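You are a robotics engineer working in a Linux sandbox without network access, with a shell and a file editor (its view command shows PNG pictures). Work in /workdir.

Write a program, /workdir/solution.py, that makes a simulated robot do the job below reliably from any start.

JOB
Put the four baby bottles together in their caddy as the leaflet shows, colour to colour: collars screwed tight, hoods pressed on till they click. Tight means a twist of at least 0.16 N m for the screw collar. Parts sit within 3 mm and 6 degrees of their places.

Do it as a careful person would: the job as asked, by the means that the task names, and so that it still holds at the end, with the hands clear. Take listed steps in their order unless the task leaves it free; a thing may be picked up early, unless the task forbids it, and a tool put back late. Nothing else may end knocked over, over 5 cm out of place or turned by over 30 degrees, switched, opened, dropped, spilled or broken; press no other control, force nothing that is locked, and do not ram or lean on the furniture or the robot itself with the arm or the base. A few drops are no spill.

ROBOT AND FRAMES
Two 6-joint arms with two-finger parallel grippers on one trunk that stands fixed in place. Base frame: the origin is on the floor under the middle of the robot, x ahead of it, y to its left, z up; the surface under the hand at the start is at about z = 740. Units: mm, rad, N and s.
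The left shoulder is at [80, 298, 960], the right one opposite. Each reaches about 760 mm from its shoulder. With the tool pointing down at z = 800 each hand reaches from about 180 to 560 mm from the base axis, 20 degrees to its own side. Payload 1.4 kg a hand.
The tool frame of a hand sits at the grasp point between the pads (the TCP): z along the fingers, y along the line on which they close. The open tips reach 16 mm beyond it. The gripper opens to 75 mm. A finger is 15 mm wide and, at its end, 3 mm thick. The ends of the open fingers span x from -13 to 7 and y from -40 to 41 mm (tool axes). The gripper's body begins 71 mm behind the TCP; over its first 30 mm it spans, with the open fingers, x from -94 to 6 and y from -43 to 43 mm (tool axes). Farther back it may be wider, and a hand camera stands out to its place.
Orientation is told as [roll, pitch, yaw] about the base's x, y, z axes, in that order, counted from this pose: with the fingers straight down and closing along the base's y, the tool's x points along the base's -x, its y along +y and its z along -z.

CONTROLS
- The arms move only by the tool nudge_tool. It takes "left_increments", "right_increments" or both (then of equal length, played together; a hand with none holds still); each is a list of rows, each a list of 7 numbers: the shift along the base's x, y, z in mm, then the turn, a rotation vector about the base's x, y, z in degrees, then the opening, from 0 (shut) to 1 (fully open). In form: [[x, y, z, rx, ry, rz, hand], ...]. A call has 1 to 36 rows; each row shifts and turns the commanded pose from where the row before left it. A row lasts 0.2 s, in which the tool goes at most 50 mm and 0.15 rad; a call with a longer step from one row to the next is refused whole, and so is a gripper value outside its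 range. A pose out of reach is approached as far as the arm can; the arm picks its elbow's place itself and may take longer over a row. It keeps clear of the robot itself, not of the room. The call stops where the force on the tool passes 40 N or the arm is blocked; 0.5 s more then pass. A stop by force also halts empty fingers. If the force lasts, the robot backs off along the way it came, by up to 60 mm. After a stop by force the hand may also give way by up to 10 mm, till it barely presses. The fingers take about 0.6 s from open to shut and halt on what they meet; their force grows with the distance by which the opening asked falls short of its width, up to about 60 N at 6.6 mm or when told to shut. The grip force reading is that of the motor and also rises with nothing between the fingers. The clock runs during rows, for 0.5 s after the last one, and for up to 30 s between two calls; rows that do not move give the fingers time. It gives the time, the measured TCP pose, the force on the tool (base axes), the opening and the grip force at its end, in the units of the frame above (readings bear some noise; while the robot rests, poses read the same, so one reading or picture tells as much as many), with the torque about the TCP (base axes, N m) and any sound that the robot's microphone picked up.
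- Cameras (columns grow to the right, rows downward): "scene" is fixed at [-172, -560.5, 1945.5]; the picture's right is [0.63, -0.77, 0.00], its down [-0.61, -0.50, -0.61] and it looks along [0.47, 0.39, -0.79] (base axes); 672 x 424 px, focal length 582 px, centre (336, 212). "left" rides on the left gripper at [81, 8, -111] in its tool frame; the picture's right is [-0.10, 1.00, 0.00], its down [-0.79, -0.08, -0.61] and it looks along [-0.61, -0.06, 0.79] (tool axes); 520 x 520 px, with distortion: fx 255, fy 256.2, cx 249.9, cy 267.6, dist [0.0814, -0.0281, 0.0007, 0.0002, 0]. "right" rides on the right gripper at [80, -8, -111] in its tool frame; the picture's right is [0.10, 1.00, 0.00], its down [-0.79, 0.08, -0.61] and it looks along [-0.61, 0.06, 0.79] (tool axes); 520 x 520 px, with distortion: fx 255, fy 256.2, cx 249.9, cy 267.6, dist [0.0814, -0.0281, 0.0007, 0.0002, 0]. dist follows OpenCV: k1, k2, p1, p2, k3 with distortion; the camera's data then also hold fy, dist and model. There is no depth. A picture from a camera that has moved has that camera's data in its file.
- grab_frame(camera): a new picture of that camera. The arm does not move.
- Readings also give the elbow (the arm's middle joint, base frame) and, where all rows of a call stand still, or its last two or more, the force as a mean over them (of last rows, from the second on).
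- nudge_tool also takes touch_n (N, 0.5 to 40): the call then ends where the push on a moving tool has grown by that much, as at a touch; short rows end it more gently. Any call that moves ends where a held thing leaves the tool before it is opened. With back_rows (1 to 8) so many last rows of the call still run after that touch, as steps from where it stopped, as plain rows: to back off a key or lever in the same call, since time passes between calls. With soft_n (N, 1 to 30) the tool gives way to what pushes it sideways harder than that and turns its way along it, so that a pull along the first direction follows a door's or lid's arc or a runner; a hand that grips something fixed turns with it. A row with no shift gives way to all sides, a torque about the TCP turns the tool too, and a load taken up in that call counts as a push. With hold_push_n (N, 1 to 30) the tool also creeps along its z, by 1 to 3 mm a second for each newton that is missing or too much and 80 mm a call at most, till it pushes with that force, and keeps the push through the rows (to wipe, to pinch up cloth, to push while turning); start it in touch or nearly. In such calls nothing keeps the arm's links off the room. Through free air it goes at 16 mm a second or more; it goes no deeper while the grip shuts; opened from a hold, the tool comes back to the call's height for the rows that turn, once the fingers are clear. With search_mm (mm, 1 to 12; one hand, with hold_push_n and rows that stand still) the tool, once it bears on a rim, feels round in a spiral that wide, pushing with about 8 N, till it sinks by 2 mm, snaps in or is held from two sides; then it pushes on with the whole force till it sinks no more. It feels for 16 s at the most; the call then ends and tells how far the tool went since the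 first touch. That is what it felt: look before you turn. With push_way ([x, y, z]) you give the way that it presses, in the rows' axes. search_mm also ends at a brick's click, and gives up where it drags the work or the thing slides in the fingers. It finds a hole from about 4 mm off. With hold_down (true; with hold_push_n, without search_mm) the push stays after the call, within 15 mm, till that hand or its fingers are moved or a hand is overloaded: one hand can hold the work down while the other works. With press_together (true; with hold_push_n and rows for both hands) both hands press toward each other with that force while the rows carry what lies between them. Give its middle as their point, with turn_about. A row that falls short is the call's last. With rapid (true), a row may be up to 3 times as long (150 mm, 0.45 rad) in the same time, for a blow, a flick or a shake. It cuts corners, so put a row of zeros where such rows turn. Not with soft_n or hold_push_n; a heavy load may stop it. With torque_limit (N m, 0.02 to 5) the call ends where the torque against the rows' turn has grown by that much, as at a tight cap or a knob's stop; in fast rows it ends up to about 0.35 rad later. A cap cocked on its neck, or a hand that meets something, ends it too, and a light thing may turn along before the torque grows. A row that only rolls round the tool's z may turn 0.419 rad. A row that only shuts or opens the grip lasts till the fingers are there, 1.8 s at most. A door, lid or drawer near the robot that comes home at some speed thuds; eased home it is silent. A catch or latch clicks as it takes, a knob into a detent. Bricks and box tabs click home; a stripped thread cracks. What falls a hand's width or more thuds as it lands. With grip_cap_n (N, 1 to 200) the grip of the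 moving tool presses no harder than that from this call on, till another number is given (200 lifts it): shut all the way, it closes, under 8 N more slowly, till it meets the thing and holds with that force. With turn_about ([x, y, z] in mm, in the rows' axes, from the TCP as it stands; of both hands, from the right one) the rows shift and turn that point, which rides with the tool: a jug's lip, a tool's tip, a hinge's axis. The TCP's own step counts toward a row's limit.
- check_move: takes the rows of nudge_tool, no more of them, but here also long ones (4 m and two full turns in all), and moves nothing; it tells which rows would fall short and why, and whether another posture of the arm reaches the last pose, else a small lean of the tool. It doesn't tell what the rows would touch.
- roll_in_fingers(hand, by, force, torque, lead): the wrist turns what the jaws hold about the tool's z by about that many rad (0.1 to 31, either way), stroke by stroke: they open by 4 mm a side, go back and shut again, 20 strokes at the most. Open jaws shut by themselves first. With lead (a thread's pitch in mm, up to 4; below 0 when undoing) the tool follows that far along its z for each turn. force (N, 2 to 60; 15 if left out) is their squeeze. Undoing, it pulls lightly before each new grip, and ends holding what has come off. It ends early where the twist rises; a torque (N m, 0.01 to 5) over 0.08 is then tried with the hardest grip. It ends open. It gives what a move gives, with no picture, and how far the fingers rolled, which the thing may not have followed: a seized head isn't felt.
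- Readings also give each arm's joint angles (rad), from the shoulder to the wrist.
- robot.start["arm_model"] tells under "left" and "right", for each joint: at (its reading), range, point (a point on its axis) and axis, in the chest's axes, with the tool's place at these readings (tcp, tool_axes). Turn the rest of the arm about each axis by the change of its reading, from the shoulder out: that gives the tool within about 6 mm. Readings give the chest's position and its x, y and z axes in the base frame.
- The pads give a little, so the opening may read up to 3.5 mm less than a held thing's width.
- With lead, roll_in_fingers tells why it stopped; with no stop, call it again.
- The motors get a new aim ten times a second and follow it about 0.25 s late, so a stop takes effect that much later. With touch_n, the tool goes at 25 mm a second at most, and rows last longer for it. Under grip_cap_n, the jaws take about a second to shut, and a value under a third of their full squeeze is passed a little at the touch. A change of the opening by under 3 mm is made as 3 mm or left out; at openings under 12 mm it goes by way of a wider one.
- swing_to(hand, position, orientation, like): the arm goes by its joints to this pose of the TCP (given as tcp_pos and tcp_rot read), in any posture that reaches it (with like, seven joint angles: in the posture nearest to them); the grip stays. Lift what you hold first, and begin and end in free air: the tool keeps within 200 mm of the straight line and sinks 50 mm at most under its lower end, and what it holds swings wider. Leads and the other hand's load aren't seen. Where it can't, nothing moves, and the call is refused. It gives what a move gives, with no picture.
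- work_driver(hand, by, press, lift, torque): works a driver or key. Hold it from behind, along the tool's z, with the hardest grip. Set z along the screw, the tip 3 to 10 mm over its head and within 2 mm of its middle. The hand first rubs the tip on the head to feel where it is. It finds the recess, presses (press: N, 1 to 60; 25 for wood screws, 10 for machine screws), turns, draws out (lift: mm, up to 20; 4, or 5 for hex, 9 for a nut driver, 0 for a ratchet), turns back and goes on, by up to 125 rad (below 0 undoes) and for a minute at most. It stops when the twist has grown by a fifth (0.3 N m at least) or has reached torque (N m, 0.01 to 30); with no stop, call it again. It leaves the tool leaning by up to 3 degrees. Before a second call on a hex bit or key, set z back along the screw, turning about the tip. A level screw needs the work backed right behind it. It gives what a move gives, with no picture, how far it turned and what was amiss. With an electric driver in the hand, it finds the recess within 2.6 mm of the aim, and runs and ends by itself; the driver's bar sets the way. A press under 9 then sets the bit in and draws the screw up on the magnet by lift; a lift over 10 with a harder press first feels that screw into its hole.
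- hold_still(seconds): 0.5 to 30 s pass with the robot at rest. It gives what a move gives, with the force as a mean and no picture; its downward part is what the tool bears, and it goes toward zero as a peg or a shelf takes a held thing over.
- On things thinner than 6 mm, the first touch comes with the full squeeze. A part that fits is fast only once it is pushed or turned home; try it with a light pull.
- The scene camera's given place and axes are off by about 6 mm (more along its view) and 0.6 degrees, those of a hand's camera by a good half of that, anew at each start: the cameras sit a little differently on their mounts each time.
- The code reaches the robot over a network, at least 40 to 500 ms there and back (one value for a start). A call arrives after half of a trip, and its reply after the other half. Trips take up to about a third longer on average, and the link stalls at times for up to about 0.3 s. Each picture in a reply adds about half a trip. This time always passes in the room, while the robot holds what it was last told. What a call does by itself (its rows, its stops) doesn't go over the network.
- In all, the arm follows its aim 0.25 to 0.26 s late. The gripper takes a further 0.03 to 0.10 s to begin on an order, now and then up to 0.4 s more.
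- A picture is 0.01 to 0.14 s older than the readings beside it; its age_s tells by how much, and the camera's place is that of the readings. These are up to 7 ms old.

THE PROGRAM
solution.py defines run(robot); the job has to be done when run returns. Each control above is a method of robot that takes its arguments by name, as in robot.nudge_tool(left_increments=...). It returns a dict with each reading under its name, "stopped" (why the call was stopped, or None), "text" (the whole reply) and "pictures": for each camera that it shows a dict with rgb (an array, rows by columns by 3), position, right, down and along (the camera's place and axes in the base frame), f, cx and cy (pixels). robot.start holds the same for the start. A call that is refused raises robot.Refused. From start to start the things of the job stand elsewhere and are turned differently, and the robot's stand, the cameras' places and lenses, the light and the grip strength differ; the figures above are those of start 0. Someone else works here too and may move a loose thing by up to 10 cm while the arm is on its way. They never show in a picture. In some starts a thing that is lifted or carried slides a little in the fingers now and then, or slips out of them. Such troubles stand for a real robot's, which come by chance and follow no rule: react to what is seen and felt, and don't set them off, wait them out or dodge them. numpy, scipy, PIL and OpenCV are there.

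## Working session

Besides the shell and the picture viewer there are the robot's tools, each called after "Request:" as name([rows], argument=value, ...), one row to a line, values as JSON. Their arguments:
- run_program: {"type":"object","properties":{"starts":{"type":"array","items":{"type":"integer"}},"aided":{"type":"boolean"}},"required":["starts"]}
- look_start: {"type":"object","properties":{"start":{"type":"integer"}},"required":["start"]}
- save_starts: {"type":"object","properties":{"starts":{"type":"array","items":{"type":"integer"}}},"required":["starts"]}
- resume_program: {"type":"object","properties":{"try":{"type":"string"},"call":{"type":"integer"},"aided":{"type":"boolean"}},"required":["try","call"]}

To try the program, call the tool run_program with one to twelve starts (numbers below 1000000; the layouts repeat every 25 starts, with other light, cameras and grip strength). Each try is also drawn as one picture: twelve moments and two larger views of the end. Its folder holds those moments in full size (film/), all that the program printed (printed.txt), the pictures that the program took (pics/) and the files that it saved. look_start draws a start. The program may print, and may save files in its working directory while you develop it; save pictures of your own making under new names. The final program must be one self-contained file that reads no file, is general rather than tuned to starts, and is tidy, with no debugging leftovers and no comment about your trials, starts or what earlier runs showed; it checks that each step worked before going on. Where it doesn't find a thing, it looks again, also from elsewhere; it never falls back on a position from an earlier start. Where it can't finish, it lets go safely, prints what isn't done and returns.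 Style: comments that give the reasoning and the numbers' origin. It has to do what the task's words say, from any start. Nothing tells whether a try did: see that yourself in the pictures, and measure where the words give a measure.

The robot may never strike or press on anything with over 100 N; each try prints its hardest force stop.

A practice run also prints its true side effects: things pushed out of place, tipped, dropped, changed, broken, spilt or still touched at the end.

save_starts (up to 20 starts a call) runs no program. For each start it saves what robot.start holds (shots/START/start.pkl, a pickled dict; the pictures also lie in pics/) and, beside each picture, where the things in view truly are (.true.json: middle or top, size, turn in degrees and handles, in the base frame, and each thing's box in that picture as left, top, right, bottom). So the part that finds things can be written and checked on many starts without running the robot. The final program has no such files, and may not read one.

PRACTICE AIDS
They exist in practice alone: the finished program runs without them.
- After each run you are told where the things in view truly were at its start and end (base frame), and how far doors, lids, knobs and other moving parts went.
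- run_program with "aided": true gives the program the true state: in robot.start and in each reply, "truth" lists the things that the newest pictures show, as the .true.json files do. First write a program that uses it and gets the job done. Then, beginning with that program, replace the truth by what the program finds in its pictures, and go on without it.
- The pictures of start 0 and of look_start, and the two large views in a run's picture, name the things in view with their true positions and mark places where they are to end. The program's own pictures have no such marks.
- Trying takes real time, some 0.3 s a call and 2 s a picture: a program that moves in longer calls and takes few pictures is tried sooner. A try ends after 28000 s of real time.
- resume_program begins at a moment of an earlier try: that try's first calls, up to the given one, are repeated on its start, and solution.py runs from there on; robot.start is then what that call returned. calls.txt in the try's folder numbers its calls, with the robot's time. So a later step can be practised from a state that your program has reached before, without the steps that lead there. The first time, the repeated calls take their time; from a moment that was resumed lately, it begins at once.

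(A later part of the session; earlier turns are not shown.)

```bash
cd /workdir && cat src/1_base.py src/4_room.py
```

```text
"""Put four baby bottles together in their caddy, in the leaflet's order.

The leaflet's steps are: bottles into the cups of their colour, then vents, teats,
collars (screwed tight) and hoods (pressed till they click).

The arms' readings are off by millimetres and degrees, so everything is found with the
hand cameras.  Every part is a solid of revolution whose outline is fitted in each
picture, and one Kalman filter learns from these fits both where the parts are and how
the readings err.  A planner picks the arm and the grip for each part and sets a part
down on the way where no single grip serves both ends.

Units: mm, rad, N, N m.  A pose is a 4 x 4 matrix.
"""
import copy
from collections import namedtuple

import cv2
import numpy as np
from scipy import ndimage
from scipy.optimize import least_squares, linear_sum_assignment
from scipy.spatial.transform import Rotation

# --------------------------------------------------------------------------- the things

TABLE = 740.0
UP = np.array([0.0, 0.0, 1.0])
COLOURS = ("teal", "pink", "yellow", "purple")      # in the order of the caddy's cups

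# Hue (degrees) from, to; saturation from, to; least value.  The bands hold after a white
# balance on the grey gripper.  The wooden top lies at hue 20 to 31, just under the teats.
BANDS = {"teal": (160, 194, .35, 1, .10), "pink": (325, 357, .22, .7, .2),
         "yellow": (41, 60, .56, 1, .15), "purple": (250, 295, .25, 1, .12),
         "blue": (200, 226, .33, 1, .15), "tan": (32.5, 42, .33, .62, .3)}

# Outlines as (radius, height over the face that the part sits on), measured in calibrated pictures.
# "bottle" is the coloured sleeve and "clear" the see-through rest, which only hides things.
PROFILES = {kind: np.array([(0, points[0][1]), *points, (0, points[-1][1])], float) for kind, points in {
    "cup": [(32, 6.8), (32.1, 31.7)],
    "bottle": [(24.4, 0), (27.1, 2.8), (27.3, 54)],
    "clear": [(26.3, 54), (26.3, 77), (21.5, 85), (21.5, 100)],
    "vent": [(2.5, -76.1), (4.6, -72.5), (4.8, -7.6), (15, -5.8), (17.6, -.1), (20.3, 0), (20.5, 2.2),
             (12.8, 2.2), (11.2, 11.4)],
    "teat": [(20.1, .5), (20.6, 1.5), (16, 3), (16.9, 10.1), (14.8, 17.2), (10.6, 21.6), (6.6, 26),
             (5.9, 30.1), (6.4, 34.5), (4.7, 38.3), (1.9, 39.5)],
    "collar": [(27.4, 0), (27.3, 9.5), (24.6, 12), (24, 17.3)],
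    "hood": [(27.4, 0), (27.5, 10.2), (26.2, 22), (24, 35.7), (18.8, 47.4)]}.items()}
# Circles inside an outline where the colour ends: the two rims of a hole, the sleeve's top.
RIMS = {"cup": [(29.3, 29.9), (28.8, 6.9)], "collar": [(17.2, 17.8), (17.2, 16.5)], "bottle": [(26.3, 53.8)]}
RADIUS = {kind: profile[:, 0].max() for kind, profile in PROFILES.items()}
HEIGHT = {kind: profile[-1, 1] for kind, profile in PROFILES.items()}
HEIGHT["bottle"] = HEIGHT["clear"]

# How a part can lie about: its axis' angle from the vertical (degrees), and the height of
# that face's middle over the table.  A vent lies on its flange and tip, or hangs in the rack.
RESTS = {"cup": [(0, 0)], "bottle": [(0, 0)], "vent": [(78, 20), (0, 85.5)], "teat": [(0, 0)],
         "collar": [(0, 0)], "hood": [(0, 0)]}
# For each kind: the height of its seat over the cup's foot (a bottle) or the bottle's (the rest);
# the rise from which it goes straight down; the rise just short of the first touch; and the rise
# at which it is let go.  A squeezed teat is too narrow for the vent's knob, and slides home once free.
Seat = namedtuple("Seat", "height rise near release")
SEATS = {"bottle": Seat(8.0, 37, 29, -.5), "vent": Seat(100.0, 91, 11, -.5), "teat": Seat(101.5, 24, 11.5, 11.5),
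         "collar": Seat(95.0, 57, 12, -.5), "hood": Seat(102.0, 50, 9, -.5)}
KINDS = {"blue": ("vent",), "tan": ("teat",), **{c: ("cup", "bottle", "collar", "hood") for c in COLOURS}}
WORK_AREA = np.array([(190.0, -680.0), (900.0, 680.0)])     # as far as any hand can get


# --------------------------------------------------------------------------- geometry

def unit(v):
    return v / np.maximum(np.linalg.norm(v, axis=-1, keepdims=True), 1e-12)


def norm(v):
    return np.linalg.norm(v, axis=-1)


def cross(a, b):
    """np.cross without its overhead, which would rule the time of the outline fits."""
    return a[..., [1, 2, 0]] * b[..., [2, 0, 1]] - a[..., [2, 0, 1]] * b[..., [1, 2, 0]]


def turn(vector):
    return Rotation.from_rotvec(vector).as_matrix()


def turn_of(matrix):
    return Rotation.from_matrix(matrix).as_rotvec()


def about(axis, angle):
    """Rotation matrices about x, y or z (axis 0, 1, 2) for one angle or an array of them."""
    i, j = (axis + 1) % 3, (axis + 2) % 3
    matrix = np.zeros(np.shape(angle) + (3, 3))
    matrix[..., axis, axis] = 1
    matrix[..., i, i] = matrix[..., j, j] = np.cos(angle)
    matrix[..., j, i] = np.sin(angle)
    matrix[..., i, j] = -np.sin(angle)
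    return matrix


def swing(a, b):
    """The least rotation vector that takes direction a to direction b."""
    normal = cross(a, b)
    return unit(normal) * np.arctan2(norm(normal), a @ b)


def pose(rotation, position):
    result = np.zeros(np.broadcast_shapes(np.shape(rotation)[:-2], np.shape(position)[:-1]) + (4, 4))
    result[..., :3, :3], result[..., :3, 3], result[..., 3, 3] = rotation, position, 1
    return result


def shifted(poses, shift):
    return pose(poses[..., :3, :3], poses[..., :3, 3] + shift)


def along(position, axis):
    """A pose at this position whose z is the axis."""
    x = unit(cross(np.array([0.0, 1, 0] if abs(axis[1]) < .9 else [1.0, 0, 0]), axis))
    return pose(np.c_[x, cross(axis, x), axis], position)


def apply(poses, points):
    return points @ np.swapaxes(poses[..., :3, :3], -1, -2) + poses[..., None, :3, 3]


inverse = np.linalg.inv

# --------------------------------------------------------------------------- kinematics

# Lengths and ranges are those of robot.start["arm_model"]; its third joint is fixed.
SIDE = {"left": 1, "right": -1}
SHOULDER = {side: np.array([60.0, 300.0 * sign, 960.0]) for side, sign in SIDE.items()}
UPPER_ARM, FOREARM, STRAIGHT = 264.0, np.hypot(245, 60), np.arctan2(60, 245)
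WRIST = np.array([44.0, 0.0, 166.3])                # from the wrist's centre to the TCP, tool axes
LOW = np.array([-2.583, -1.536, STRAIGHT, -1.536, .035, -2.059])
HIGH = np.array([3.019, 2.059, 3.054, 1.536, 3.107, 2.059])
DOWN = np.diag([-1.0, 1.0, -1.0])                   # the tool with its fingers straight down


def chain(side, q):
    """The tool's pose for joint angles q (one set or many), with each joint's axis and a point on it."""
    sign, q = SIDE[side], np.moveaxis(q, -1, 0)
    rotation = about(2, -sign * q[0])
    place = SHOULDER[side] + 0 * rotation[..., 2]
    axes, points = [-sign * rotation[..., 2]], [place]
    for link, angle in (((20, 0, 0), q[1]), ((0, 0, 264), q[2] - np.pi / 2), ((245, 0, 60), q[3] - np.pi / 2)):
        place = place + rotation @ link
        axes.append(rotation[..., 1])
        points.append(place)
        rotation = rotation @ about(1, angle)
    place = place + rotation @ (0, 0, -74)
    rotation = rotation @ about(0, sign * (q[4] - np.pi / 2))
    axes += [sign * rotation[..., 0], sign * rotation[..., 2]]
    rotation = rotation @ about(2, sign * q[5]) @ DOWN
    return pose(rotation, place + rotation @ WRIST), np.stack(axes, -2), np.stack(points + [place, place], -2)


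def fold(out, up):
    """Shoulder and elbow angles that put the forearm's end so far out and up; nan where too far."""
    span = np.hypot(out, up)
    with np.errstate(invalid="ignore"):
        return (np.arctan2(out, up) - np.arccos((UPPER_ARM ** 2 + span ** 2 - FOREARM ** 2) / (2 * UPPER_ARM * span)),
                np.pi + STRAIGHT - np.arccos((UPPER_ARM ** 2 + FOREARM ** 2 - span ** 2) / (2 * UPPER_ARM * FOREARM)))


def solve_chain(side, poses):
    """Joint angles for one tool pose or many (elbow up); nan where the arm is too short."""
    sign = SIDE[side]
    wrist = poses[..., :3, 3] - poses[..., :3, :3] @ WRIST - SHOULDER[side]
    heading = np.arctan2(wrist[..., 1], wrist[..., 0])
    m = about(2, -heading) @ poses[..., :3, :3] @ DOWN
    pitch = np.arctan2(m[..., 0, 2], m[..., 2, 2])
    q1, q2 = fold(norm(wrist[..., :2]) - 20 + 74 * np.sin(pitch), wrist[..., 2] + 74 * np.cos(pitch))
    return np.stack([-sign * heading, q1, q2, pitch - q1 - q2 + np.pi,
                     np.pi / 2 - sign * np.arcsin(np.clip(m[..., 1, 2], -1, 1)),
                     sign * np.arctan2(m[..., 1, 0], m[..., 1, 1])], -1)


def levers(side, q, point=None):
    """The Jacobian: how a point riding on the tool (mm) and the tool (rad) move with each joint."""
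    tool, axes, points = chain(side, q)
    point = tool[..., None, :3, 3] if point is None else point
    return np.swapaxes(np.concatenate([cross(axes, point - points), axes], -1), -1, -2)


def raised(q, height):
    """The posture with the hand so much higher, drawn in or leant out where the arm has to."""
    fore = q[1] + q[2] - STRAIGHT
    out = UPPER_ARM * np.sin(q[1]) + FOREARM * np.sin(fore)
    up = UPPER_ARM * np.cos(q[1]) + FOREARM * np.cos(fore)
    longest = max(np.hypot(out, up), UPPER_ARM + FOREARM - 12)
    q1, q2 = fold(min(out, np.sqrt(longest ** 2 - (up + height) ** 2)), up + height)
    return np.array([q[0], q1, q2, min(q[1] + q[2] + q[3] - q1 - q2, max(q[3], HIGH[3] - .05)), q[4], q[5]])


# --------------------------------------------------------------------------- free space

CELL, CORNER, CELLS = 2.5, np.array([100.0, -720.0]), (340, 576)
RACK_HEIGHT = 76.0
PLATE = np.array([(-168, -40), (168, -40), (168, 40), (-168, 40)])     # the caddy's base, 7.5 thick


def cells_of(points):
    """Row and column of the top-down grid for points in the room."""
    index = np.rint((points[..., :2] - CORNER) / CELL).astype(int)
    return np.clip(index[..., 0], 0, CELLS[0] - 1), np.clip(index[..., 1], 0, CELLS[1] - 1)


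def footprint(points, canvas=None, value=1):
    canvas = np.zeros(CELLS, np.uint8) if canvas is None else canvas
    fill(canvas, ((points[..., :2] - CORNER) / CELL).reshape(-1, 2)[:, ::-1], value)
    return canvas


def distance_to(mask):
    return np.minimum(cv2.distanceTransform(1 - mask.astype(np.uint8), cv2.DIST_L2, 5), 1000) * CELL


def widened(mask, margin):
    """The mask grown by a margin in mm, or shrunk by a negative one."""
    return distance_to(mask) <= margin if margin > 0 else distance_to(mask == 0) > -margin


def caddy_pose(cups):
    """The caddy's middle and heading (its x runs along the cups), from the cups' positions."""
    way = (np.arange(4) - 1.5) @ cups
    return pose(about(2, np.arctan2(way[1], way[0])), np.r_[cups.mean(0)[:2], TABLE])


def plate_of(caddy):
    return apply(caddy, np.c_[PLATE, np.zeros(4)])


def rings_of(layers, position, axis, count=16):
    """For each solid of a body, the points of its profile's circles."""
    angles = np.linspace(0, 2 * np.pi, count, endpoint=False)
    for solid in solids_of(layers, position, axis):
        radius, height = solid.profile[1:-1].T[..., None]
        yield apply(solid.pose, np.stack([radius * np.cos(angles), radius * np.sin(angles), height + 0 * angles], -1))


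class Ground:
    """The white things on the table that are no parts: the drying rack and the leaflet's board.

    A cell is clear of them once bare wood has been seen through it, at the table's level or at
    the level of the rack's top.
    """

    def __init__(self):
        self.points = np.stack(np.meshgrid(*(CORNER[i] + CELL * np.arange(CELLS[i]) for i in (0, 1)), indexing="ij"), -1)
        self.wood, self.pale = np.zeros((2, 2) + CELLS, bool)
        self.plates = np.zeros(CELLS, np.uint8)     # wherever the caddy's white base has stood
        self.table = np.ones(CELLS, bool)

    def carve(self, view, camera, solids):
        covered = view.blank()
        for solid in solids:
            solid.paint(view, covered)
        usable = 1 - grow(covered, 3)
        wood, pale = (1 - grow(1 - view.wood, 1)) & usable, view.pale & usable
        for level, height in enumerate((3, RACK_HEIGHT - 4)):
            rows, columns = np.nonzero(self.table & ~self.wood[0] & ~self.wood[level])
            points = apply(inverse(camera), np.c_[self.points[rows, columns], np.full(len(rows), TABLE + height)])
            pixels = view.project(points)
            seen = view.shows(pixels) & (points[:, 2] > 30) & (norm(points) < 650)
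            x, y = np.rint(pixels[seen]).astype(int).T
            self.wood[level, rows[seen], columns[seen]] |= wood[y, x] > 0
            self.pale[level, rows[seen], columns[seen]] |= pale[y, x] > 0

    def outline_table(self):
        _, labels, stats, _ = cv2.connectedComponentsWithStats(widened(self.wood[0], -15).astype(np.uint8))
        self.table = widened(footprint(self.points[labels == 1 + stats[1:, cv2.CC_STAT_AREA].argmax()]), 5)

    def heights(self):
        white = self.pale[0] & ~self.wood[0] & self.table & ~widened(self.plates, 8)
        solid = widened(widened(white, 8), -8)
        # Only the board is over 110 mm across.  It faces the robot and leans back by some 40 degrees.
        board = solid & widened(widened(solid, -55), 80)
        rack = widened(widened(white & ~self.wood[1] & ~board, -7), 9)
        depth = np.cumsum(widened(board, 3), 0) * CELL
        ramp = np.minimum(24 * np.ceil(1.5 * depth / 24), 240) * (depth > 0)
        return np.maximum(ramp, RACK_HEIGHT * rack).astype(np.uint8)


def hand_points(side, width):
    """Points over the hand's surface (tool axes), the fingers' first, and how many those are."""
    fingers = []
    for z in (16, 8, 0, -11, -23, -37, -52, -67):
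        back, thick = -7.5 - .645 * (16 - z), np.interp(z, (-67, -52, -15, 16), (23, 22, 6, 3))
        for sign in (-1, 1):
            fingers += [(x, sign * (width / 2 + thick), z) for x in np.linspace(back, 7.5, 3 if z > -30 else 4)]
            fingers += [(x, sign * width / 2, z) for x in (back, 7.5)]
    body = [(x, y, z) for x in (-94, -69, -44, -19, 6) for y in (-43, -14, 14, 43) for z in (-71, -101)]
    wrist = [(-44 + r * np.cos(a), r * np.sin(a), z) for r, z in ((36, -130), (42, -160), (42, -195))
             for a in np.arange(8) * np.pi / 4]
    camera = apply(MOUNT[side], np.array([(x, y, z) for x in (-21, 0, 21) for y in (-21, 21) for z in (1, -24)], float))
    return np.vstack([fingers, body, wrist, camera, [(45, 0, -125), (15, 0, -125)]]), len(fingers)


class Room:
    """The distance to the nearest obstacle, up to FAR, for any point over the table."""

    FAR, LAYER = 30, 3.0

    def __init__(self, world, fixed, bodies, caddy, shunned):
        self.world, self.shunned = world, shunned
        pieces = [(np.array([(x, y) for x in (0, 135) for y in (-190, 190)]), 220)]     # the robot's trunk
        if caddy is not None:
            pieces.append((plate_of(caddy), 8))
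        for body in bodies:
            for rings in rings_of(body.layers, body.position, body.axis):
                pieces += [(pair, pair[..., 2].max() - TABLE) for pair in map(np.vstack, zip(rings, rings[1:]))]
        drawn = np.zeros(CELLS, np.uint8)
        for points, top in sorted(pieces, key=lambda piece: piece[1]):
            footprint(points, drawn, int(np.clip(4 * round(top / 4), 4, 252)))
        self.heights = np.maximum(fixed, drawn)
        levels = np.flatnonzero(np.bincount(self.heights.ravel()))[1:]
        beside = [np.minimum(distance_to(self.heights >= level), self.FAR).astype(np.uint8) for level in levels]
        self.field = np.full((int((240 + self.FAR) / self.LAYER) + 2,) + CELLS, self.FAR, np.uint8)
        for index, layer in enumerate(self.field):
            for level, distance in zip(levels, beside):
                above = max(index * self.LAYER - level, 0)
                if above < self.FAR:
                    np.minimum(layer, cv2.LUT(distance, np.hypot(np.arange(256), above).clip(0, 255).astype(np.uint8)), layer)
                if above == 0:
                    break

    def distance(self, points):
        layer = np.clip(np.rint((points[..., 2] - TABLE) / self.LAYER).astype(int), 0, len(self.field) - 1)
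        return self.field[(layer, *cells_of(points))].astype(float)

    def clearance(self, side, postures, width, load=None):
        """The least distance from the hand (and its load) to anything, in each posture."""
        points, fingers = hand_points(side, width)
        points = apply(self.world.tool(side, postures), points if load is None else np.vstack([points, load]))
        height = points[..., 2] - TABLE
        height[..., :fingers] *= 4                  # the fingers have to work 3 mm over the table
        least = np.minimum(self.distance(points), height).min(-1)
        # The robot keeps five balls round the hand out of a box round its stand (fitted to check_move's
        # answers).  It goes by its aim, which lies up to 9 mm from the readings.
        core = apply(chain(side, postures)[0], np.array([(0, 0, 0), (-44, 0, -85), (-90, 0, -85), (80, 0, -110), -WRIST]))
        barred = norm(np.maximum(abs(core) - (165, 406, 848), 0)) < np.add((15, 75, 46, 18, 40), 9)
        return np.where(barred.any(-1), -1, least)
```

```bash
cd /workdir && cat src/5_arm.py
```

```text
# --------------------------------------------------------------------------- moving an arm

# Measured by pressing on the table: each joint is a spring (N m per rad) that stays short of
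# its aim by a band of friction (rad).  A call stops as blocked at 0.175 rad off the aim.
STIFFNESS = np.array([80.0, 80, 80, 10, 10, 10])
FRICTION = np.array([2.7, 7.5, 4.5, 4.0, 4.2, 4.0]) / 1000
MOST_BEND = .157
# An aim that rocks ever less leaves each joint in the middle of its band.  The first swing goes up.
ROCKING = np.outer([2.2, -1.9, 1.6, -1.3, 1, -.7, 0], FRICTION * (1, -1, 1, -1, 1, 1))
OPEN = 75.0


class Trouble(Exception):
    """A step did not work out; the job looks at what is there and plans anew."""


def bend(side, q, press):
    """How far past q the joints have to aim for the tool to press down with this force."""
    return -levers(side, q)[..., 2, :] / 1000 * press / STIFFNESS


def most_press(side, q):
    with np.errstate(divide="ignore"):
        return ((MOST_BEND - FRICTION) / abs(bend(side, q, 1.0))).min(-1)


def margins(q):
    """How far each joint is from the end of its range; below 0 where there is no posture."""
    return np.nan_to_num(np.minimum(q - LOW, HIGH - q), nan=-1)


def between(start, goal, count):
    shares = np.arange(1, count + 1)[:, None] / count
    return pose(turn(shares * turn_of(goal[:3, :3] @ start[:3, :3].T)) @ start[:3, :3],
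                start[:3, 3] + shares * (goal[:3, 3] - start[:3, 3]))


def gap(a, b):
    """The distance and the angle between poses."""
    return norm(a[..., :3, 3] - b[..., :3, 3]), norm(turn_of(a[..., :3, :3] @ np.swapaxes(b[..., :3, :3], -1, -2)))


class Arm:
    """One arm, moved in true coordinates as the map has them."""

    def __init__(self, robot, side, world, shunned, sounds):
        self.robot, self.side, self.world, self.shunned, self.sounds = robot, side, world, shunned, sounds
        self.read(robot.start)
        self.aim, self.aim_known = self.q, False    # the posture that the motors are asked for
        self.sag, self.pushed = np.zeros(6), np.zeros(6)
        self.opening, self.load, self.parked = OPEN, None, False
        self.back = None                            # the way out, while the fingers are round something

    def read(self, reply):
        self.q = np.delete(np.array(reply[self.side + "_joint angles"], float), 2)
        self.width = reply[self.side + "_grip_width"]
        self.listen(reply)

    def listen(self, reply):
        heard = "".join(line for line in reply["text"].splitlines() if "heard" in line)
        self.sounds.update(sound for sound in ("snap", "thud") if sound in heard)

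    @property
    def tool(self):
        return self.world.tool(self.side, self.q)

    def play(self, aims, **options):
        """Send the motors through these postures, one to a row.  Gives why it stopped, if it did."""
        aims = np.clip(aims, LOW + (.01, .01, .13, .01, .01, .01), HIGH - .01)
        steps = [self.aim]
        for aim in aims:                            # a row goes 50 mm and 0.15 rad at the most
            distance, angle = gap(*chain(self.side, np.array([steps[-1], aim]))[0])
            steps += list(np.linspace(steps[-1], aim, 2 + int(max(distance / 45, angle / .135)))[1:])
        tools = chain(self.side, np.array(steps))[0]
        turns = turn_of(tools[1:, :3, :3] @ np.swapaxes(tools[:-1, :3, :3], 1, 2))
        rows = np.c_[np.diff(tools[:, :3, 3], axis=0), np.degrees(turns), np.full(len(turns), self.opening / OPEN)]
        self.parked = False
        for first in range(0, len(rows), 36):
            reply = self.robot.nudge_tool(**{self.side + "_increments": rows[first:first + 36].tolist()}, **options)
            self.read(reply)
            if reply["stopped"] or "out of reach" in reply["text"]:
                # The robot then aims at where the hand is, and no longer where the rows left it.
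                self.aim, self.aim_known, self.pushed = self.q, False, np.zeros(6)
                return reply["stopped"] or "out of reach"
            self.aim = steps[min(first + 36, len(rows))]
        return None

    def follow(self, path, press=0.0, **options):
        """Make the joints read along a path, pressing down with `press` (a number, or one for each step)."""
        goal, slack, aims = self.q, self.aim - self.q - self.pushed, []
        for q, force in zip(path, np.broadcast_to(press, len(path))):
            moving = abs(q - goal) > .0016          # one step of the joints' encoders
            slack = np.where(moving, self.sag + FRICTION * np.sign(q - goal), slack)
            goal, self.pushed = np.where(moving, q, goal), bend(self.side, q, force)
            aims.append(goal + slack + self.pushed)
        return self.play(aims, **options)

    def joints(self, tools):
        path = np.array([self.world.joints(self.side, tool) for tool in tools])
        if (margins(path) < (.01, .01, .12, .01, .01, .01)).any():
            raise Trouble("a place is out of reach")
        return path

    def must(self, stop):
        if stop:
            self.shunned.append(self.tool)
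            raise Trouble(f"the {self.side} arm stopped: {stop}")

    def straight(self, goal, step):
        """The postures on a straight way to a pose, `step` mm to a row."""
        distance, angle = gap(self.tool, goal)
        return self.joints(between(self.tool, goal, 1 + int(max(distance / step, angle / .06))))

    def line(self, goal, step=10.0):
        self.must(self.follow(self.straight(goal, step)))

    def near(self, goal, sideways, height):
        error = self.tool[:3, 3] - goal[:3, 3]
        return norm(error[:2]) < sideways and abs(error[2]) < height and gap(self.tool, goal)[1] < .015

    def settle(self, goal, sideways=1.3, height=1.3, step=8.0):
        """Go to a pose through free air, and try again till the readings agree.  Each try scatters by 0.6 mm."""
        for _ in range(5):
            if self.near(goal, sideways, height):
                break
            path = self.straight(goal, step)
            self.must(self.play(np.vstack([path, path[-1] + ROCKING]) + self.sag))
            sag = self.sag + .5 * (path[-1] - self.q)
            self.sag = np.clip(sag, -.02, .02)
            if (sag != self.sag).any():             # more than any sag: the aim is not where it was thought to be
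                self.aim, self.aim_known = self.aim - (sag - self.sag), False

    def leave(self):
        """Draw the fingers off what they are round, as far as the arm can."""
        back, self.back = self.back, None
        if back is None:
            return
        shifts = np.array([.05, .12, .22, .35, .5, .67, .84, 1])[:, None] * back + 2 * UP
        path = np.array([self.world.joints(self.side, tool) for tool in shifted(self.tool, shifts)])
        path = path[np.cumprod((margins(path) > (.01, .01, .12, .01, .01, .01)).all(1)) > 0]
        if len(path):
            self.follow(path)

    def relax(self):
        """Take the strain out of the arm, so that it does not jump when the fingers open."""
        self.pushed = np.zeros(6)
        self.play([self.q + self.sag])

    def open(self, width):
        self.opening = min(width, OPEN)
        self.play([self.aim])

    def shut(self, force):
        self.opening = 0.0
        self.play([self.aim], grip_cap_n=force)

    def find_aim(self):
        """Rows are steps from the last aim, which is only roughly known at the start and after a stop."""
        tool = chain(self.side, self.q)[0]
        try:
            self.read(self.robot.swing_to(
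                hand=self.side, position=tool[:3, 3].tolist(), like=np.insert(self.q, 2, 0).tolist(),
                orientation=Rotation.from_matrix(tool[:3, :3] @ DOWN).as_euler("xyz").tolist()))
        except self.robot.Refused:
            return
        self.aim, self.aim_known, self.sag = solve_chain(self.side, tool), True, np.zeros(6)

    def route(self, goal, room):
        """Postures from here to the goal: up, across and down, as low as the room allows."""
        load = self.load.points() if self.load else np.zeros((0, 3))
        width = max(self.width, self.opening)
        points = np.vstack([hand_points(self.side, width)[0], load])
        ends = np.array([self.q, goal])
        lowest = apply(self.world.tool(self.side, ends), points)[..., 2].min(1) - TABLE
        best, best_lack = None, np.inf
        for level in (0, 70, 105, 135, 165, 195, 225, 255, 290):
            corners = [ends[0], *(raised(q, max(0, level - low)) for q, low in zip(ends, lowest)), ends[1]]
            path = np.vstack([np.linspace(a, b, 2 + int(abs(b - a).max() / .015)) for a, b in zip(corners, corners[1:])])
            tools = self.world.tool(self.side, path)
            clear = room.clearance(self.side, path, width, load)
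            distance, angle = gap(tools[1:], tools[:-1])
            way = np.r_[0, np.cumsum(np.maximum(distance, 290 * np.maximum(angle, abs(np.diff(path, axis=0)).max(1))))]
            # 25 mm from everything, but for the two ends, which may lie nearer to things.
            wanted = np.minimum.reduce([np.full(len(way), 25), clear[0] - 3 + way / 8, clear[-1] - 3 + (way[-1] - way) / 8])
            lack = (wanted - clear).max()
            if lack < best_lack - 2:
                best, best_lack = (path, way), lack
            if lack <= 0:
                break
        path, way = best
        marks = [0.0]                               # 34 mm to a row, easing in and out
        while marks[-1] < way[-1]:
            marks.append(marks[-1] + min(34, 10 + .6 * marks[-1], 5 + .4 * (way[-1] - marks[-1])))
        return np.stack([np.interp(marks[1:] or marks, way, column) for column in path.T], 1)

    def travel(self, goal, room):
        """Go through free air to a posture."""
        self.must(self.follow(self.route(goal, room)))
        if not self.aim_known:
            self.find_aim()

    def park(self, room):
        """Wait high up at the arm's own side, out of the other's way."""
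        if not self.parked:
            self.opening = OPEN
            self.travel(np.array([-.87, .05, 1.7, 1.25, np.pi / 2, 0]), room)
            self.parked = True
```

```bash
cd /workdir && cat src/6_plan.py src/7_bench.py
```

```text
# --------------------------------------------------------------------------- grips and plans

class Grip:
    """A way to take a part: the fingers close square to its axis, and may lean and spin about it.

    `height` is where the pads' lowest corner comes on the part.  `leans` (degrees) is the range of
    the angle between the fingers and the axis; above 0 the camera's side goes down.  Under -48 the
    finger's wide back would come lower than its tip.  `width` is the opening that the grip reads,
    and `soft` the width at rest of a part that gives in it.  Outside `span` the held part lies in the
    hand's shadow or mirrors the room.
    """

    def __init__(self, height, leans, opening, width, force, depth=8.0, fits=True, soft=None, span=WHOLE):
        self.height, self.opening, self.width, self.force = height, opening, width, force
        self.fits, self.soft, self.span = fits, soft, span
        self.depth = depth                          # the axis crosses the pads so far past the TCP
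        self.leans = np.radians(np.concatenate([np.arange(a, b + 1, 6) for a, b in zip(leans[::2], leans[1::2])]))

    def tools(self, position, axis, spins):
        """The tool's poses for all leans (rows) and spins (columns)."""
        rotation = about(1, -self.leans) @ DOWN
        level = self.height + (16 - self.depth) * abs(np.cos(self.leans)) + 7.5 * abs(np.sin(self.leans))
        own = pose(rotation, level[:, None] * UP - self.depth * rotation[..., 2])
        return along(position, axis) @ pose(about(2, spins), np.zeros(3)) @ own[:, None]


# The second grips of the vent (its tube) and the teat (its nipple) serve only to fetch them.
GRIPS = {"bottle": [Grip(55, (-48, 78), 75, 52.8, 25)],
         "vent": [Grip(2.7, (-48, 84), 36, 23.4, 15), Grip(-42, (-126, -60, 84, 126), 28, 8.5, 15, 11, fits=False)],
         "teat": [Grip(4.5, (-48, 66), 52, 29, 7, soft=33.8, span=(-1, 16)), Grip(26, (30, 72), 34, 9, 8, 10, fits=False, soft=12.0)],
         "collar": [Grip(3, (-48, 60), 72, 52.5, 25)],
         "hood": [Grip(5, (-48, 66), 72, 50.5, 15, soft=54.7, span=(-1, 36))]}
SPINS = np.radians(np.arange(0, 360, 7.5))
STANDOFF = 60.0                                     # from here the fingers are clear of any part that they will take
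RELAY = 3.0                                         # what it costs to set a part down on the way


class Choices:
    """All ways for one arm to take one grip at one place, with what each costs (inf: impossible).

    `shifts` are further places, relative to this one, that the hand has to get to with the part.
    """

    def __init__(self, world, room, side, grip, position, axis, shifts=(), spins=SPINS):
        self.side, self.grip = side, grip
        self.tools = grip.tools(position, axis, spins)
        self.q = world.joints(side, self.tools)
        self.cost = np.full(self.tools.shape[:2], np.inf)
        self.back = np.zeros(self.tools.shape[:2] + (3,))
        index = np.nonzero((margins(self.q) > 0).all(-1))
        if not len(index[0]):
            return
        tools = self.tools[index]

        def strain(tools, ease=0):
            """Near a joint's end the arm cannot correct its aim, and near things it must not err."""
            postures = world.joints(side, tools)
            left = margins(postures)
            elbow, rest = left[:, 2], np.delete(left, 2, 1).min(1)
            clear = room.clearance(side, np.nan_to_num(postures), grip.opening)
            cost = (np.maximum(.6 - elbow, 0) / .3) ** 2 + (np.maximum(.2 - rest, 0) / .15) ** 2
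            cost += (np.maximum(12 + ease - clear, 0) / 5) ** 2
            return np.where((elbow > .2) & (rest > .05) & (clear >= 3), cost, np.inf)

        cost = np.max([strain(shifted(tools, shift)) for shift in [np.zeros(3), *shifts]], 0)
        keep = np.isfinite(cost)
        index, tools, cost = tuple(i[keep] for i in index), tools[keep], cost[keep]
        # The hand comes and goes along its fingers, where the camera keeps the part in view, or else upright.
        backs = np.array([unit(UP / 2 - tools[:, :3, 2]), UP + 0 * tools[:, :3, 2]]) * STANDOFF
        extra = np.array([np.maximum(strain(shifted(tools, back / 2)), strain(shifted(tools, back))) for back in backs])
        extra[1] += .8
        self.back[index] = backs[extra.argmin(0), np.arange(len(tools))]
        eyes = apply(shifted(tools, self.back[index] / 2), MOUNT[side][None, :3, 3])
        view = room.distance(eyes + np.linspace(.15, .75, 7)[:, None] * (position + 10 * UP - eyes)).min(1)
        self.cost[index] = (np.maximum(cost, extra.min(0)) + 1.2 * (view < 4) + .08 * self.q[index][:, 5] ** 2
                            + .5 * np.arccos(-tools[:, 2, 2].clip(-1, 1)) ** 2
                            + grip.fits * .4 * (grip.leans[index[0]] - .25) ** 2)
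        for tool in room.shunned:
            distance, angle = gap(tools, tool)
            self.cost[index] += 3 * ((distance < 25) & (angle < .4))


class Station:
    """A place where a part is, or could be put, with the cheapest way there for each arm, grip and lean."""

    def __init__(self, world, room, kind, position, axis, shifts, base=None):
        self.position, self.axis, self.shifts = position, axis, shifts
        self.base = base                            # the cup or bottle, if this is a seat
        self.choices = [Choices(world, room, side, grip, position, axis, shifts) for side in SIDE for grip in GRIPS[kind]]
        self.options = [(choices, lean) for choices in self.choices for lean in range(len(choices.cost))]
        self.cost = np.concatenate([c.cost.min(1) + (np.inf if base and not c.grip.fits else 0) for c in self.choices])

    def best(self, option):
        """The tool's pose, and the shift that takes it clear of the part."""
        choices, lean = self.options[option]
        spin = choices.cost[lean].argmin()
        return choices.tools[lean, spin], choices.back[lean, spin]


class Hop:
    """Taking a part at one station and putting it down at another, in one grip."""

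    def __init__(self, body, source, target):
        self.body, self.source, self.target = body, source, target
        self.option = (source.cost + target.cost).argmin()
        choices, _ = source.options[self.option]
        self.side, self.grip = choices.side, choices.grip
        self.take, self.put = source.best(self.option), target.best(self.option)


def cheapest(source, target, stops):
    """The cost of the best way with up to two stops, and the station that it goes to first."""
    cost, first = (source.cost + target.cost).min(), target
    if stops:
        costs = np.array([stop.cost for stop in stops])
        onward = (costs + target.cost).min(1) + RELAY
        onward = np.minimum(onward, ((costs[:, None] + costs).min(2) + onward).min(1) + RELAY)
        total = (costs + source.cost).min(1) + onward
        if total.min() < cost:
            cost, first = total.min(), stops[total.argmin()]
    return cost, first


def aimed(tool, inside, position, axis):
    """The pose nearest to `tool` in which a part, lying in the hand as `inside`, is at this place."""
    rotation = turn(swing(tool[:3, :3] @ inside[1], axis)) @ tool[:3, :3]
    return pose(rotation, position - rotation @ inside[0])


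class Load:
    """A part in the hand, and how it lies there (tool axes)."""

    def __init__(self, body, hop, tool):
        self.body, self.grip, self.option = body, hop.grip, hop.option
        position, axis = body.in_view(tool)
        self.inside = self.anchor = position * (1, 0, 1), unit(axis * (1, 0, 1))   # the fingers centre it

    def points(self):
        return np.vstack([rings.reshape(-1, 3) for rings in rings_of(self.body.layers, *self.inside, count=8)])

    def in_view(self, mount, inside=None):
        position, axis = inside or self.inside
        return (position - mount[:3, 3]) @ mount[:3, :3], axis @ mount[:3, :3]

    def fitted(self, view, mount, others, looseness, reach):
        """The sighting and the pose that it gives, if the part may have slid along the pads and pivoted between them."""
        (position, axis), into = self.anchor, both(mount[:3, :3].T)
        lever = carried(position - (0, 0, self.grip.depth))
        covariance = lever @ np.diag(np.square([looseness, .4, looseness, .015, .035 * looseness, .015])) @ lever.T
        guess = self.in_view(mount, self.anchor)
        sighting = sight(view, self.body.layers, *guess, others, into @ covariance @ into.T, reach, self.grip.span)
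        if not sighting:
            return None, None
        sighting.blur(.2, .01)
        rows = sighting.rows @ into
        change = covariance @ rows.T @ np.linalg.solve(rows @ covariance @ rows.T + np.eye(5), sighting.misfit(*guess))
        return sighting, (position + change[:3], turn(change[3:]) @ axis)

    def check(self, view, mount, width, others):
        """Measure how the part lies in the hand.  False if it is not seen there.

        Shadows and a view from end on allow many poses, so a slide has to fit much better than none.
        """
        if self.grip.soft:                          # the pads give about 1.3 mm
            view = view.squeezed(mount, min(1, (width + 1.3) / self.grip.soft))
        still, here = self.fitted(view, mount, others, 1, 6)
        slid, there = self.fitted(view, mount, others, 3.5, 12)
        if slid and slid.count > 30 and slid.support > max(.75, still.support + .2 if still else 0):
            self.inside = self.anchor = there
        elif still:
            self.inside = here
        else:
            return False
        return True

# --------------------------------------------------------------------------- looking and fetching

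def lookout(side, heading, reach, height, tilt, roll):
    """The posture for a hand so far from its shoulder, leant outward and rolled (degrees; arrays too)."""
    heading, tilt, roll = np.radians([SIDE[side] * heading, tilt, SIDE[side] * roll])
    facing = about(2, heading)
    place = SHOULDER[side] * (1, 1, 0) + facing[..., 0] * np.expand_dims(reach, -1) + UP * np.expand_dims(height, -1)
    return solve_chain(side, pose(facing @ about(1, -tilt) @ about(2, roll) @ DOWN, place))


# A near and a far arc of overlapping pictures cover all that an arm can reach.
SWEEP = [(35, 230, 960, 0, 0), (-10, 230, 960, 0, 20), (-50, 300, 995, 0, 0), (-50, 420, 980, 10, -30),
         (-25, 490, 960, 20, 30), (-10, 360, 990, 5, -50), (10, 470, 960, 20, -20), (30, 420, 980, 10, 40)]
LOOKOUTS = np.reshape(np.meshgrid(np.arange(-60, 49, 18), (250, 330, 410, 490), 990, (0, 15, 30), np.arange(-90, 91, 45)), (5, -1))
LATTICE = np.stack(np.meshgrid(*(np.arange(a, b, 25) for a, b in WORK_AREA.T), TABLE + 15), -1).reshape(-1, 3)

# A part that catches on a rim is lifted and tried again: in the middle, then round it.
ASIDES = 1.8 * np.array([(0, 0, 0), (0, 0, 0), (1, 0, 0), (-1, 0, 0), (0, 1, 0), (0, -1, 0)])


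class Bench:
    """The table as the robot knows it, and how a part is found, taken and put down."""

    def __init__(self, robot):
        self.robot, self.world, self.ground = robot, Map(dict(MOUNT)), Ground()
        self.shunned = []                           # tool poses that led to trouble
        self.sounds = set()                         # what was heard since the last part was taken
        self.arms = {side: Arm(robot, side, self.world, self.shunned, self.sounds) for side in SIDE}
        self.fixed = np.full(CELLS, 110, np.uint8)  # till the table is known, a bottle may stand anywhere
        self.cups, self.lenses = {}, {}
        self.doubt = np.ones(len(LATTICE))          # how likely an unknown part is at each lattice point

    def caddy(self):
        return caddy_pose(np.array([self.cups[colour].position for colour in COLOURS]))

    def room(self, *without):
        bodies = [body for body in self.world.bodies if body not in without]
        return Room(self.world, self.fixed, bodies, self.caddy() if self.cups else None, self.shunned)

    def use(self, side):
        """The arm of this side, with the other one out of its way."""
        for arm in self.arms.values():
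            if arm.side != side and not arm.parked:
                arm.park(self.room())
        return self.arms[side]

    # ---- looking

    def picture(self, arm):
        reply = self.robot.grab_frame(camera=arm.side)
        arm.listen(reply)
        return View(reply["pictures"][arm.side])

    def look(self, arm, astray=None):
        view, mount, held = self.picture(arm), self.world.mounts[arm.side], []
        view.hide_fingers(mount, arm.width)
        if arm.load:
            arm.load.check(view, mount, arm.width, self.solids(arm.side, arm.q, view))
            held = solids_of(arm.load.body.layers, *arm.load.in_view(mount))
        self.world.observe(arm.side, arm.q, view, held, astray)
        self.ground.carve(view, self.world.camera(arm.side, arm.q)[0], held + self.solids(arm.side, arm.q, view))
        return view

    def solids(self, side, q, view):
        return [solid for solids in self.world.ahead(view, self.world.camera(side, q)[0]).values() for solid in solids]

    def sees(self, body):
        return body in self.world.bodies and body.last == self.world.looks

    def in_sight(self, side, postures, points, room):
        """Which points (columns) the camera shows in each posture (rows)."""
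        view, cameras = self.lenses[side], self.world.tool(side, postures) @ self.world.mounts[side]
        own, eyes = apply(inverse(cameras), points), cameras[:, None, :3, 3]
        seen = view.shows(view.project(own)) & (own[..., 2] > 30) & (norm(own) < 480)
        for height in (35, 55, 75, 100):
            share = (TABLE + height - points[:, 2:]) / (eyes[..., 2:] - points[:, 2:])
            seen &= (room.heights[cells_of(points + share * (eyes - points))] < height) | (share[..., 0] < 0)
        return seen

    def survey(self):
        """Sweep both cameras over the table, and learn the cameras' mounts and the arms' errors."""
        shots, room = [], self.room()
        for side in SIDE:
            arm = self.use(side)
            for view in SWEEP:
                arm.travel(lookout(side, *view), room)
                shots.append((side, arm.q, self.picture(arm)))
            views = [view for _, _, view in shots[-len(SWEEP):]]
            self.world.mounts[side], self.lenses[side] = find_mount(side, views, arm.width), views[0]
            for view in views:
                view.hide_fingers(self.world.mounts[side], arm.width)
        for _ in range(2):                          # the first pass only finds the arms' errors
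            self.world.restart()
            for shot in shots:
                self.world.observe(*shot)
        for side, q, view in shots:
            self.ground.carve(view, self.world.camera(side, q)[0], self.solids(side, q, view))
        self.ground.outline_table()
        self.fixed = self.ground.heights()
        self.doubt *= self.ground.table[cells_of(LATTICE)]
        room = self.room()
        for side, q, _ in shots:
            self.doubt[self.in_sight(side, q[None], LATTICE, room)[0]] *= .3

    def suspect(self, place):
        """A part is gone from here.  It is most likely near: others move things by 10 cm at the most."""
        near = np.exp(-(norm(LATTICE[:, :2] - place[:2]) / 110) ** 2)
        self.doubt = np.maximum(self.doubt, (.03 + near) * self.ground.table[cells_of(LATTICE)])

    def search(self, found, astray=None, least=0, most=14):
        """Look from wherever most is still to be seen, till `found()` holds."""
        visited = [np.r_[SIDE[side], arm.q] for side, arm in self.arms.items()]
        for count in range(most):
            if count >= least and found():
                return True
            room, offers = self.room(), []
            unsure = [b.position + HEIGHT[b.kind] * UP for b in self.world.bodies if b.seen < 2]
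            points = np.vstack([LATTICE, *unsure])
            weights = np.r_[self.doubt, np.full(len(unsure), 20 * self.doubt.max())]
            for side, arm in self.arms.items():
                postures = lookout(side, *LOOKOUTS)
                postures = postures[(margins(postures) > (.1, .1, .3, .1, .1, .1)).all(1)]
                postures = postures[room.clearance(side, postures, OPEN) >= 25]
                seen = self.in_sight(side, postures, points, room)
                gain = seen @ weights / (3 + abs(postures - arm.q).max(1) + arm.parked)
                for other in visited:               # what was not made out from there will not be now
                    gain *= np.minimum(abs(np.c_[np.full(len(gain), SIDE[side]), postures] - other).max(1) / .6, 1) ** 2
                offers.append((gain.max(), side, postures[gain.argmax()], seen[gain.argmax(), :len(LATTICE)]))
            _, side, posture, seen = max(offers, key=lambda offer: offer[0])
            arm = self.use(side)
            arm.opening = OPEN
            arm.travel(posture, room)
            self.look(arm, astray)
            self.doubt[seen] *= .3
            visited.append(np.r_[SIDE[side], posture])
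        return found()

    def loose(self, kind, colour=None):
        """The parts of a kind that are not yet in place and were seen twice, the latest first."""
        bodies = [b for b in self.world.bodies if b.kind == kind and colour in (None, b.colour) and b.seen >= 2
                  and (kind == "cup" or not b.placed)]
        return sorted(bodies, key=lambda body: -body.last)

    # ---- planning

    def beneath(self, position):
        """The cup at this place with all that is in it."""
        return [b for b in self.world.bodies if b.placed and norm((b.position - position)[:2]) < 25]

    def way_out(self, body):
        """The shifts that get a part free of what it lies in or under."""
        if self.beneath(body.position):
            return [SEATS[body.kind].rise * UP]
        if body.kind != "vent":
            return [20 * UP]
        if body.upright:                            # it hangs in the rack, or leans on it
            return [45 * body.axis, 90 * body.axis]
        tube, flat = body.position - np.outer(np.arange(20, 80, 5), body.axis), unit(body.axis * (1, 1, 0))
        out = next((out for out in range(0, 70, 10) if not self.fixed[cells_of(tube + out * flat)].any()), 70)
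        return [out * flat + 2 * UP, out * flat + 20 * UP] if out else [20 * UP]

    def source(self, body):
        room = self.room(body, *self.beneath(body.position))
        return Station(self.world, room, body.kind, body.position, body.axis, self.way_out(body))

    def stops(self, body, barred=None):
        """Free places on the table where this part could be set down; a vent in any of 8 ways."""
        room = self.room(body)
        free = distance_to((room.heights > 0) | widened(~self.ground.table, 25) | (False if barred is None else barred))
        places = [(x, y, TABLE) for x in range(250, 640, 15) for y in range(-570, 571, 15)]
        places = np.array([p for p in places if min(norm((p - s)[:2]) for s in SHOULDER.values()) < 580])
        # Room for the part and the fingers; the more and the nearer the middle, where both arms get, the better.
        room_left = free[cells_of(places)] - RADIUS[body.kind]
        order = np.argsort(-np.minimum(room_left, 45) + abs(places[:, 1]) / 20 + abs(places[:, 0] - 360) / 20)
        chosen = []
        for place in places[order[room_left[order] > 14]]:
            if len(chosen) < 18 and all(norm(place - other) > 55 for other in chosen):
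                chosen.append(place)
        tilt, height = RESTS[body.kind][0]
        stations = []
        for place in chosen:
            for heading in np.arange(8 if tilt else 1) * np.pi / 4:
                axis = about(2, heading) @ about(1, np.radians(tilt)) @ UP
                position = place + height * UP + 15 * axis * (1, 1, 0)
                if not tilt or min(free[cells_of(position)] - 30, free[cells_of(position - 76 * axis)] - 15) > 0:
                    stations.append(Station(self.world, room, body.kind, position, axis, [20 * UP]))
        return stations

    # ---- taking and putting

    def approach(self, arm, body, tool, back):
        """Bring the fingers round a part, looking on the way, as someone may move it.  Gives the pose reached."""
        inside, planned, glimpses = body.in_view(tool), body.position, 0
        arm.travel(arm.joints([shifted(tool, back)])[0], self.room())
        arm.back = back
        # The last look is from 3 mm higher on the part, where a small error meets neither table nor flange.
        for shift in (None, .5 * back + 3 * body.axis, 3 * body.axis):
            if shift is not None:
                arm.settle(shifted(tool, shift), 2 + norm(shift) / 20, 2.5 + norm(shift) / 20)
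            self.look(arm)
            glimpses += self.sees(body)
            if body not in self.world.bodies or norm(body.position - planned) > 15 or shift is not None and not glimpses:
                if not glimpses and not body.placed:
                    self.world.remove(body)
                self.suspect(planned)
                raise Trouble(f"the {body.colour} {body.kind} is not where it was")
            tool = aimed(tool, inside, body.position, body.axis)
        arm.settle(tool, step=4)
        return tool

    def take(self, arm, hop):
        body, grip = hop.body, hop.grip
        arm.opening = grip.opening
        self.approach(arm, body, *hop.take)
        arm.shut(grip.force)
        if abs(arm.width - grip.width) > 4.5:
            self.world.loosen(body, body.rest_spread(8))
            self.shunned.append(hop.take[0])
            raise Trouble(f"the fingers closed to {arm.width:.0f} mm on the {body.colour} {body.kind}")
        arm.load, start = Load(body, hop, arm.tool), arm.tool
        self.sounds.clear()
        self.world.remove(body)
        arm.back = hop.source.shifts[-1]
        for shift in hop.source.shifts:
            arm.line(shifted(start, shift), 6)
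        arm.back = None
        self.look(arm)

    def put(self, arm, station, tool, back):
        """Set the part in the hand down at a station, which may be a seat that the map keeps track of."""
        load, base = arm.load, station.base
        height, rise, near, release = SEATS[load.body.kind] if base else (0, 20, 6, -.5)

        def place():
            return base.position + height * UP if base else station.position

        def goal(over):
            return aimed(tool, load.inside, place() + over * UP, station.axis)

        arm.travel(arm.joints([goal(rise + 6)])[0], self.room())
        self.look(arm)
        arm.settle(goal(rise), 2, 3)
        arm.back = rise * UP
        arm.settle(goal(near), 1.5, 3)
        for aside in ASIDES:
            for _ in range(4 if base else 0):
                self.look(arm)
                if arm.near(shifted(goal(near), aside), .9, 1.7):
                    break
                arm.settle(shifted(goal(near), aside), .7, 1.4)
            if release == near:
                break
            # No farther than the seat: pressed on it, a leaning hand gives way sideways.
            arm.line(shifted(arm.tool, (goal(release)[2, 3] - arm.tool[2, 3]) * UP), 3)
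            if not base or arm.tool[2, 3] - goal(0)[2, 3] < 3:
                break
            arm.line(shifted(arm.tool, (goal(near)[2, 3] - arm.tool[2, 3]) * UP), 4)
        else:
            raise Trouble(f"the {load.body.colour} {load.body.kind} does not go down on its seat")
        arm.relax()
        body, arm.load = load.body, None
        body.position, body.axis = np.r_[apply(arm.tool, load.inside[0][None])[0, :2], place()[2]], station.axis
        body.seen, body.missed = 1, 0
        self.world.add(body, spread(2, 2, .04) if base and body.kind != "bottle" else body.rest_spread(3))
        arm.open(load.grip.opening)
        arm.back = back
        arm.leave()
        self.look(arm, body.kind)
        if not self.sees(body):
            self.suspect(body.position)

    def carry(self, body, source, target):
        hop = Hop(body, source, target)
        arm = self.use(hop.side)
        self.take(arm, hop)
        self.put(arm, target, *hop.put)

    def set_aside(self, body, barred):
        source, stops = self.source(body), self.stops(body, barred)
        costs = [(source.cost + stop.cost).min() for stop in stops]
        if min(costs, default=np.inf) == np.inf:
            raise Trouble(f"the {body.colour} {body.kind} is in the way and cannot be moved")
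        self.carry(body, source, stops[np.argmin(costs)])

    def recover(self):
        """After trouble: draw the hands back, and leave them empty."""
        for arm in self.arms.values():
            if arm.load and abs(arm.width - arm.load.grip.width) > 7:
                arm.load = None
                self.suspect(arm.tool[:3, 3])
            if not arm.load and not arm.opening:
                arm.relax()
                arm.open(arm.width + 14)
            arm.leave()
            if arm.load:
                self.look(arm)
                stop = min(self.stops(arm.load.body), key=lambda stop: stop.cost[arm.load.option])
                self.put(arm, stop, *stop.best(arm.load.option))
```

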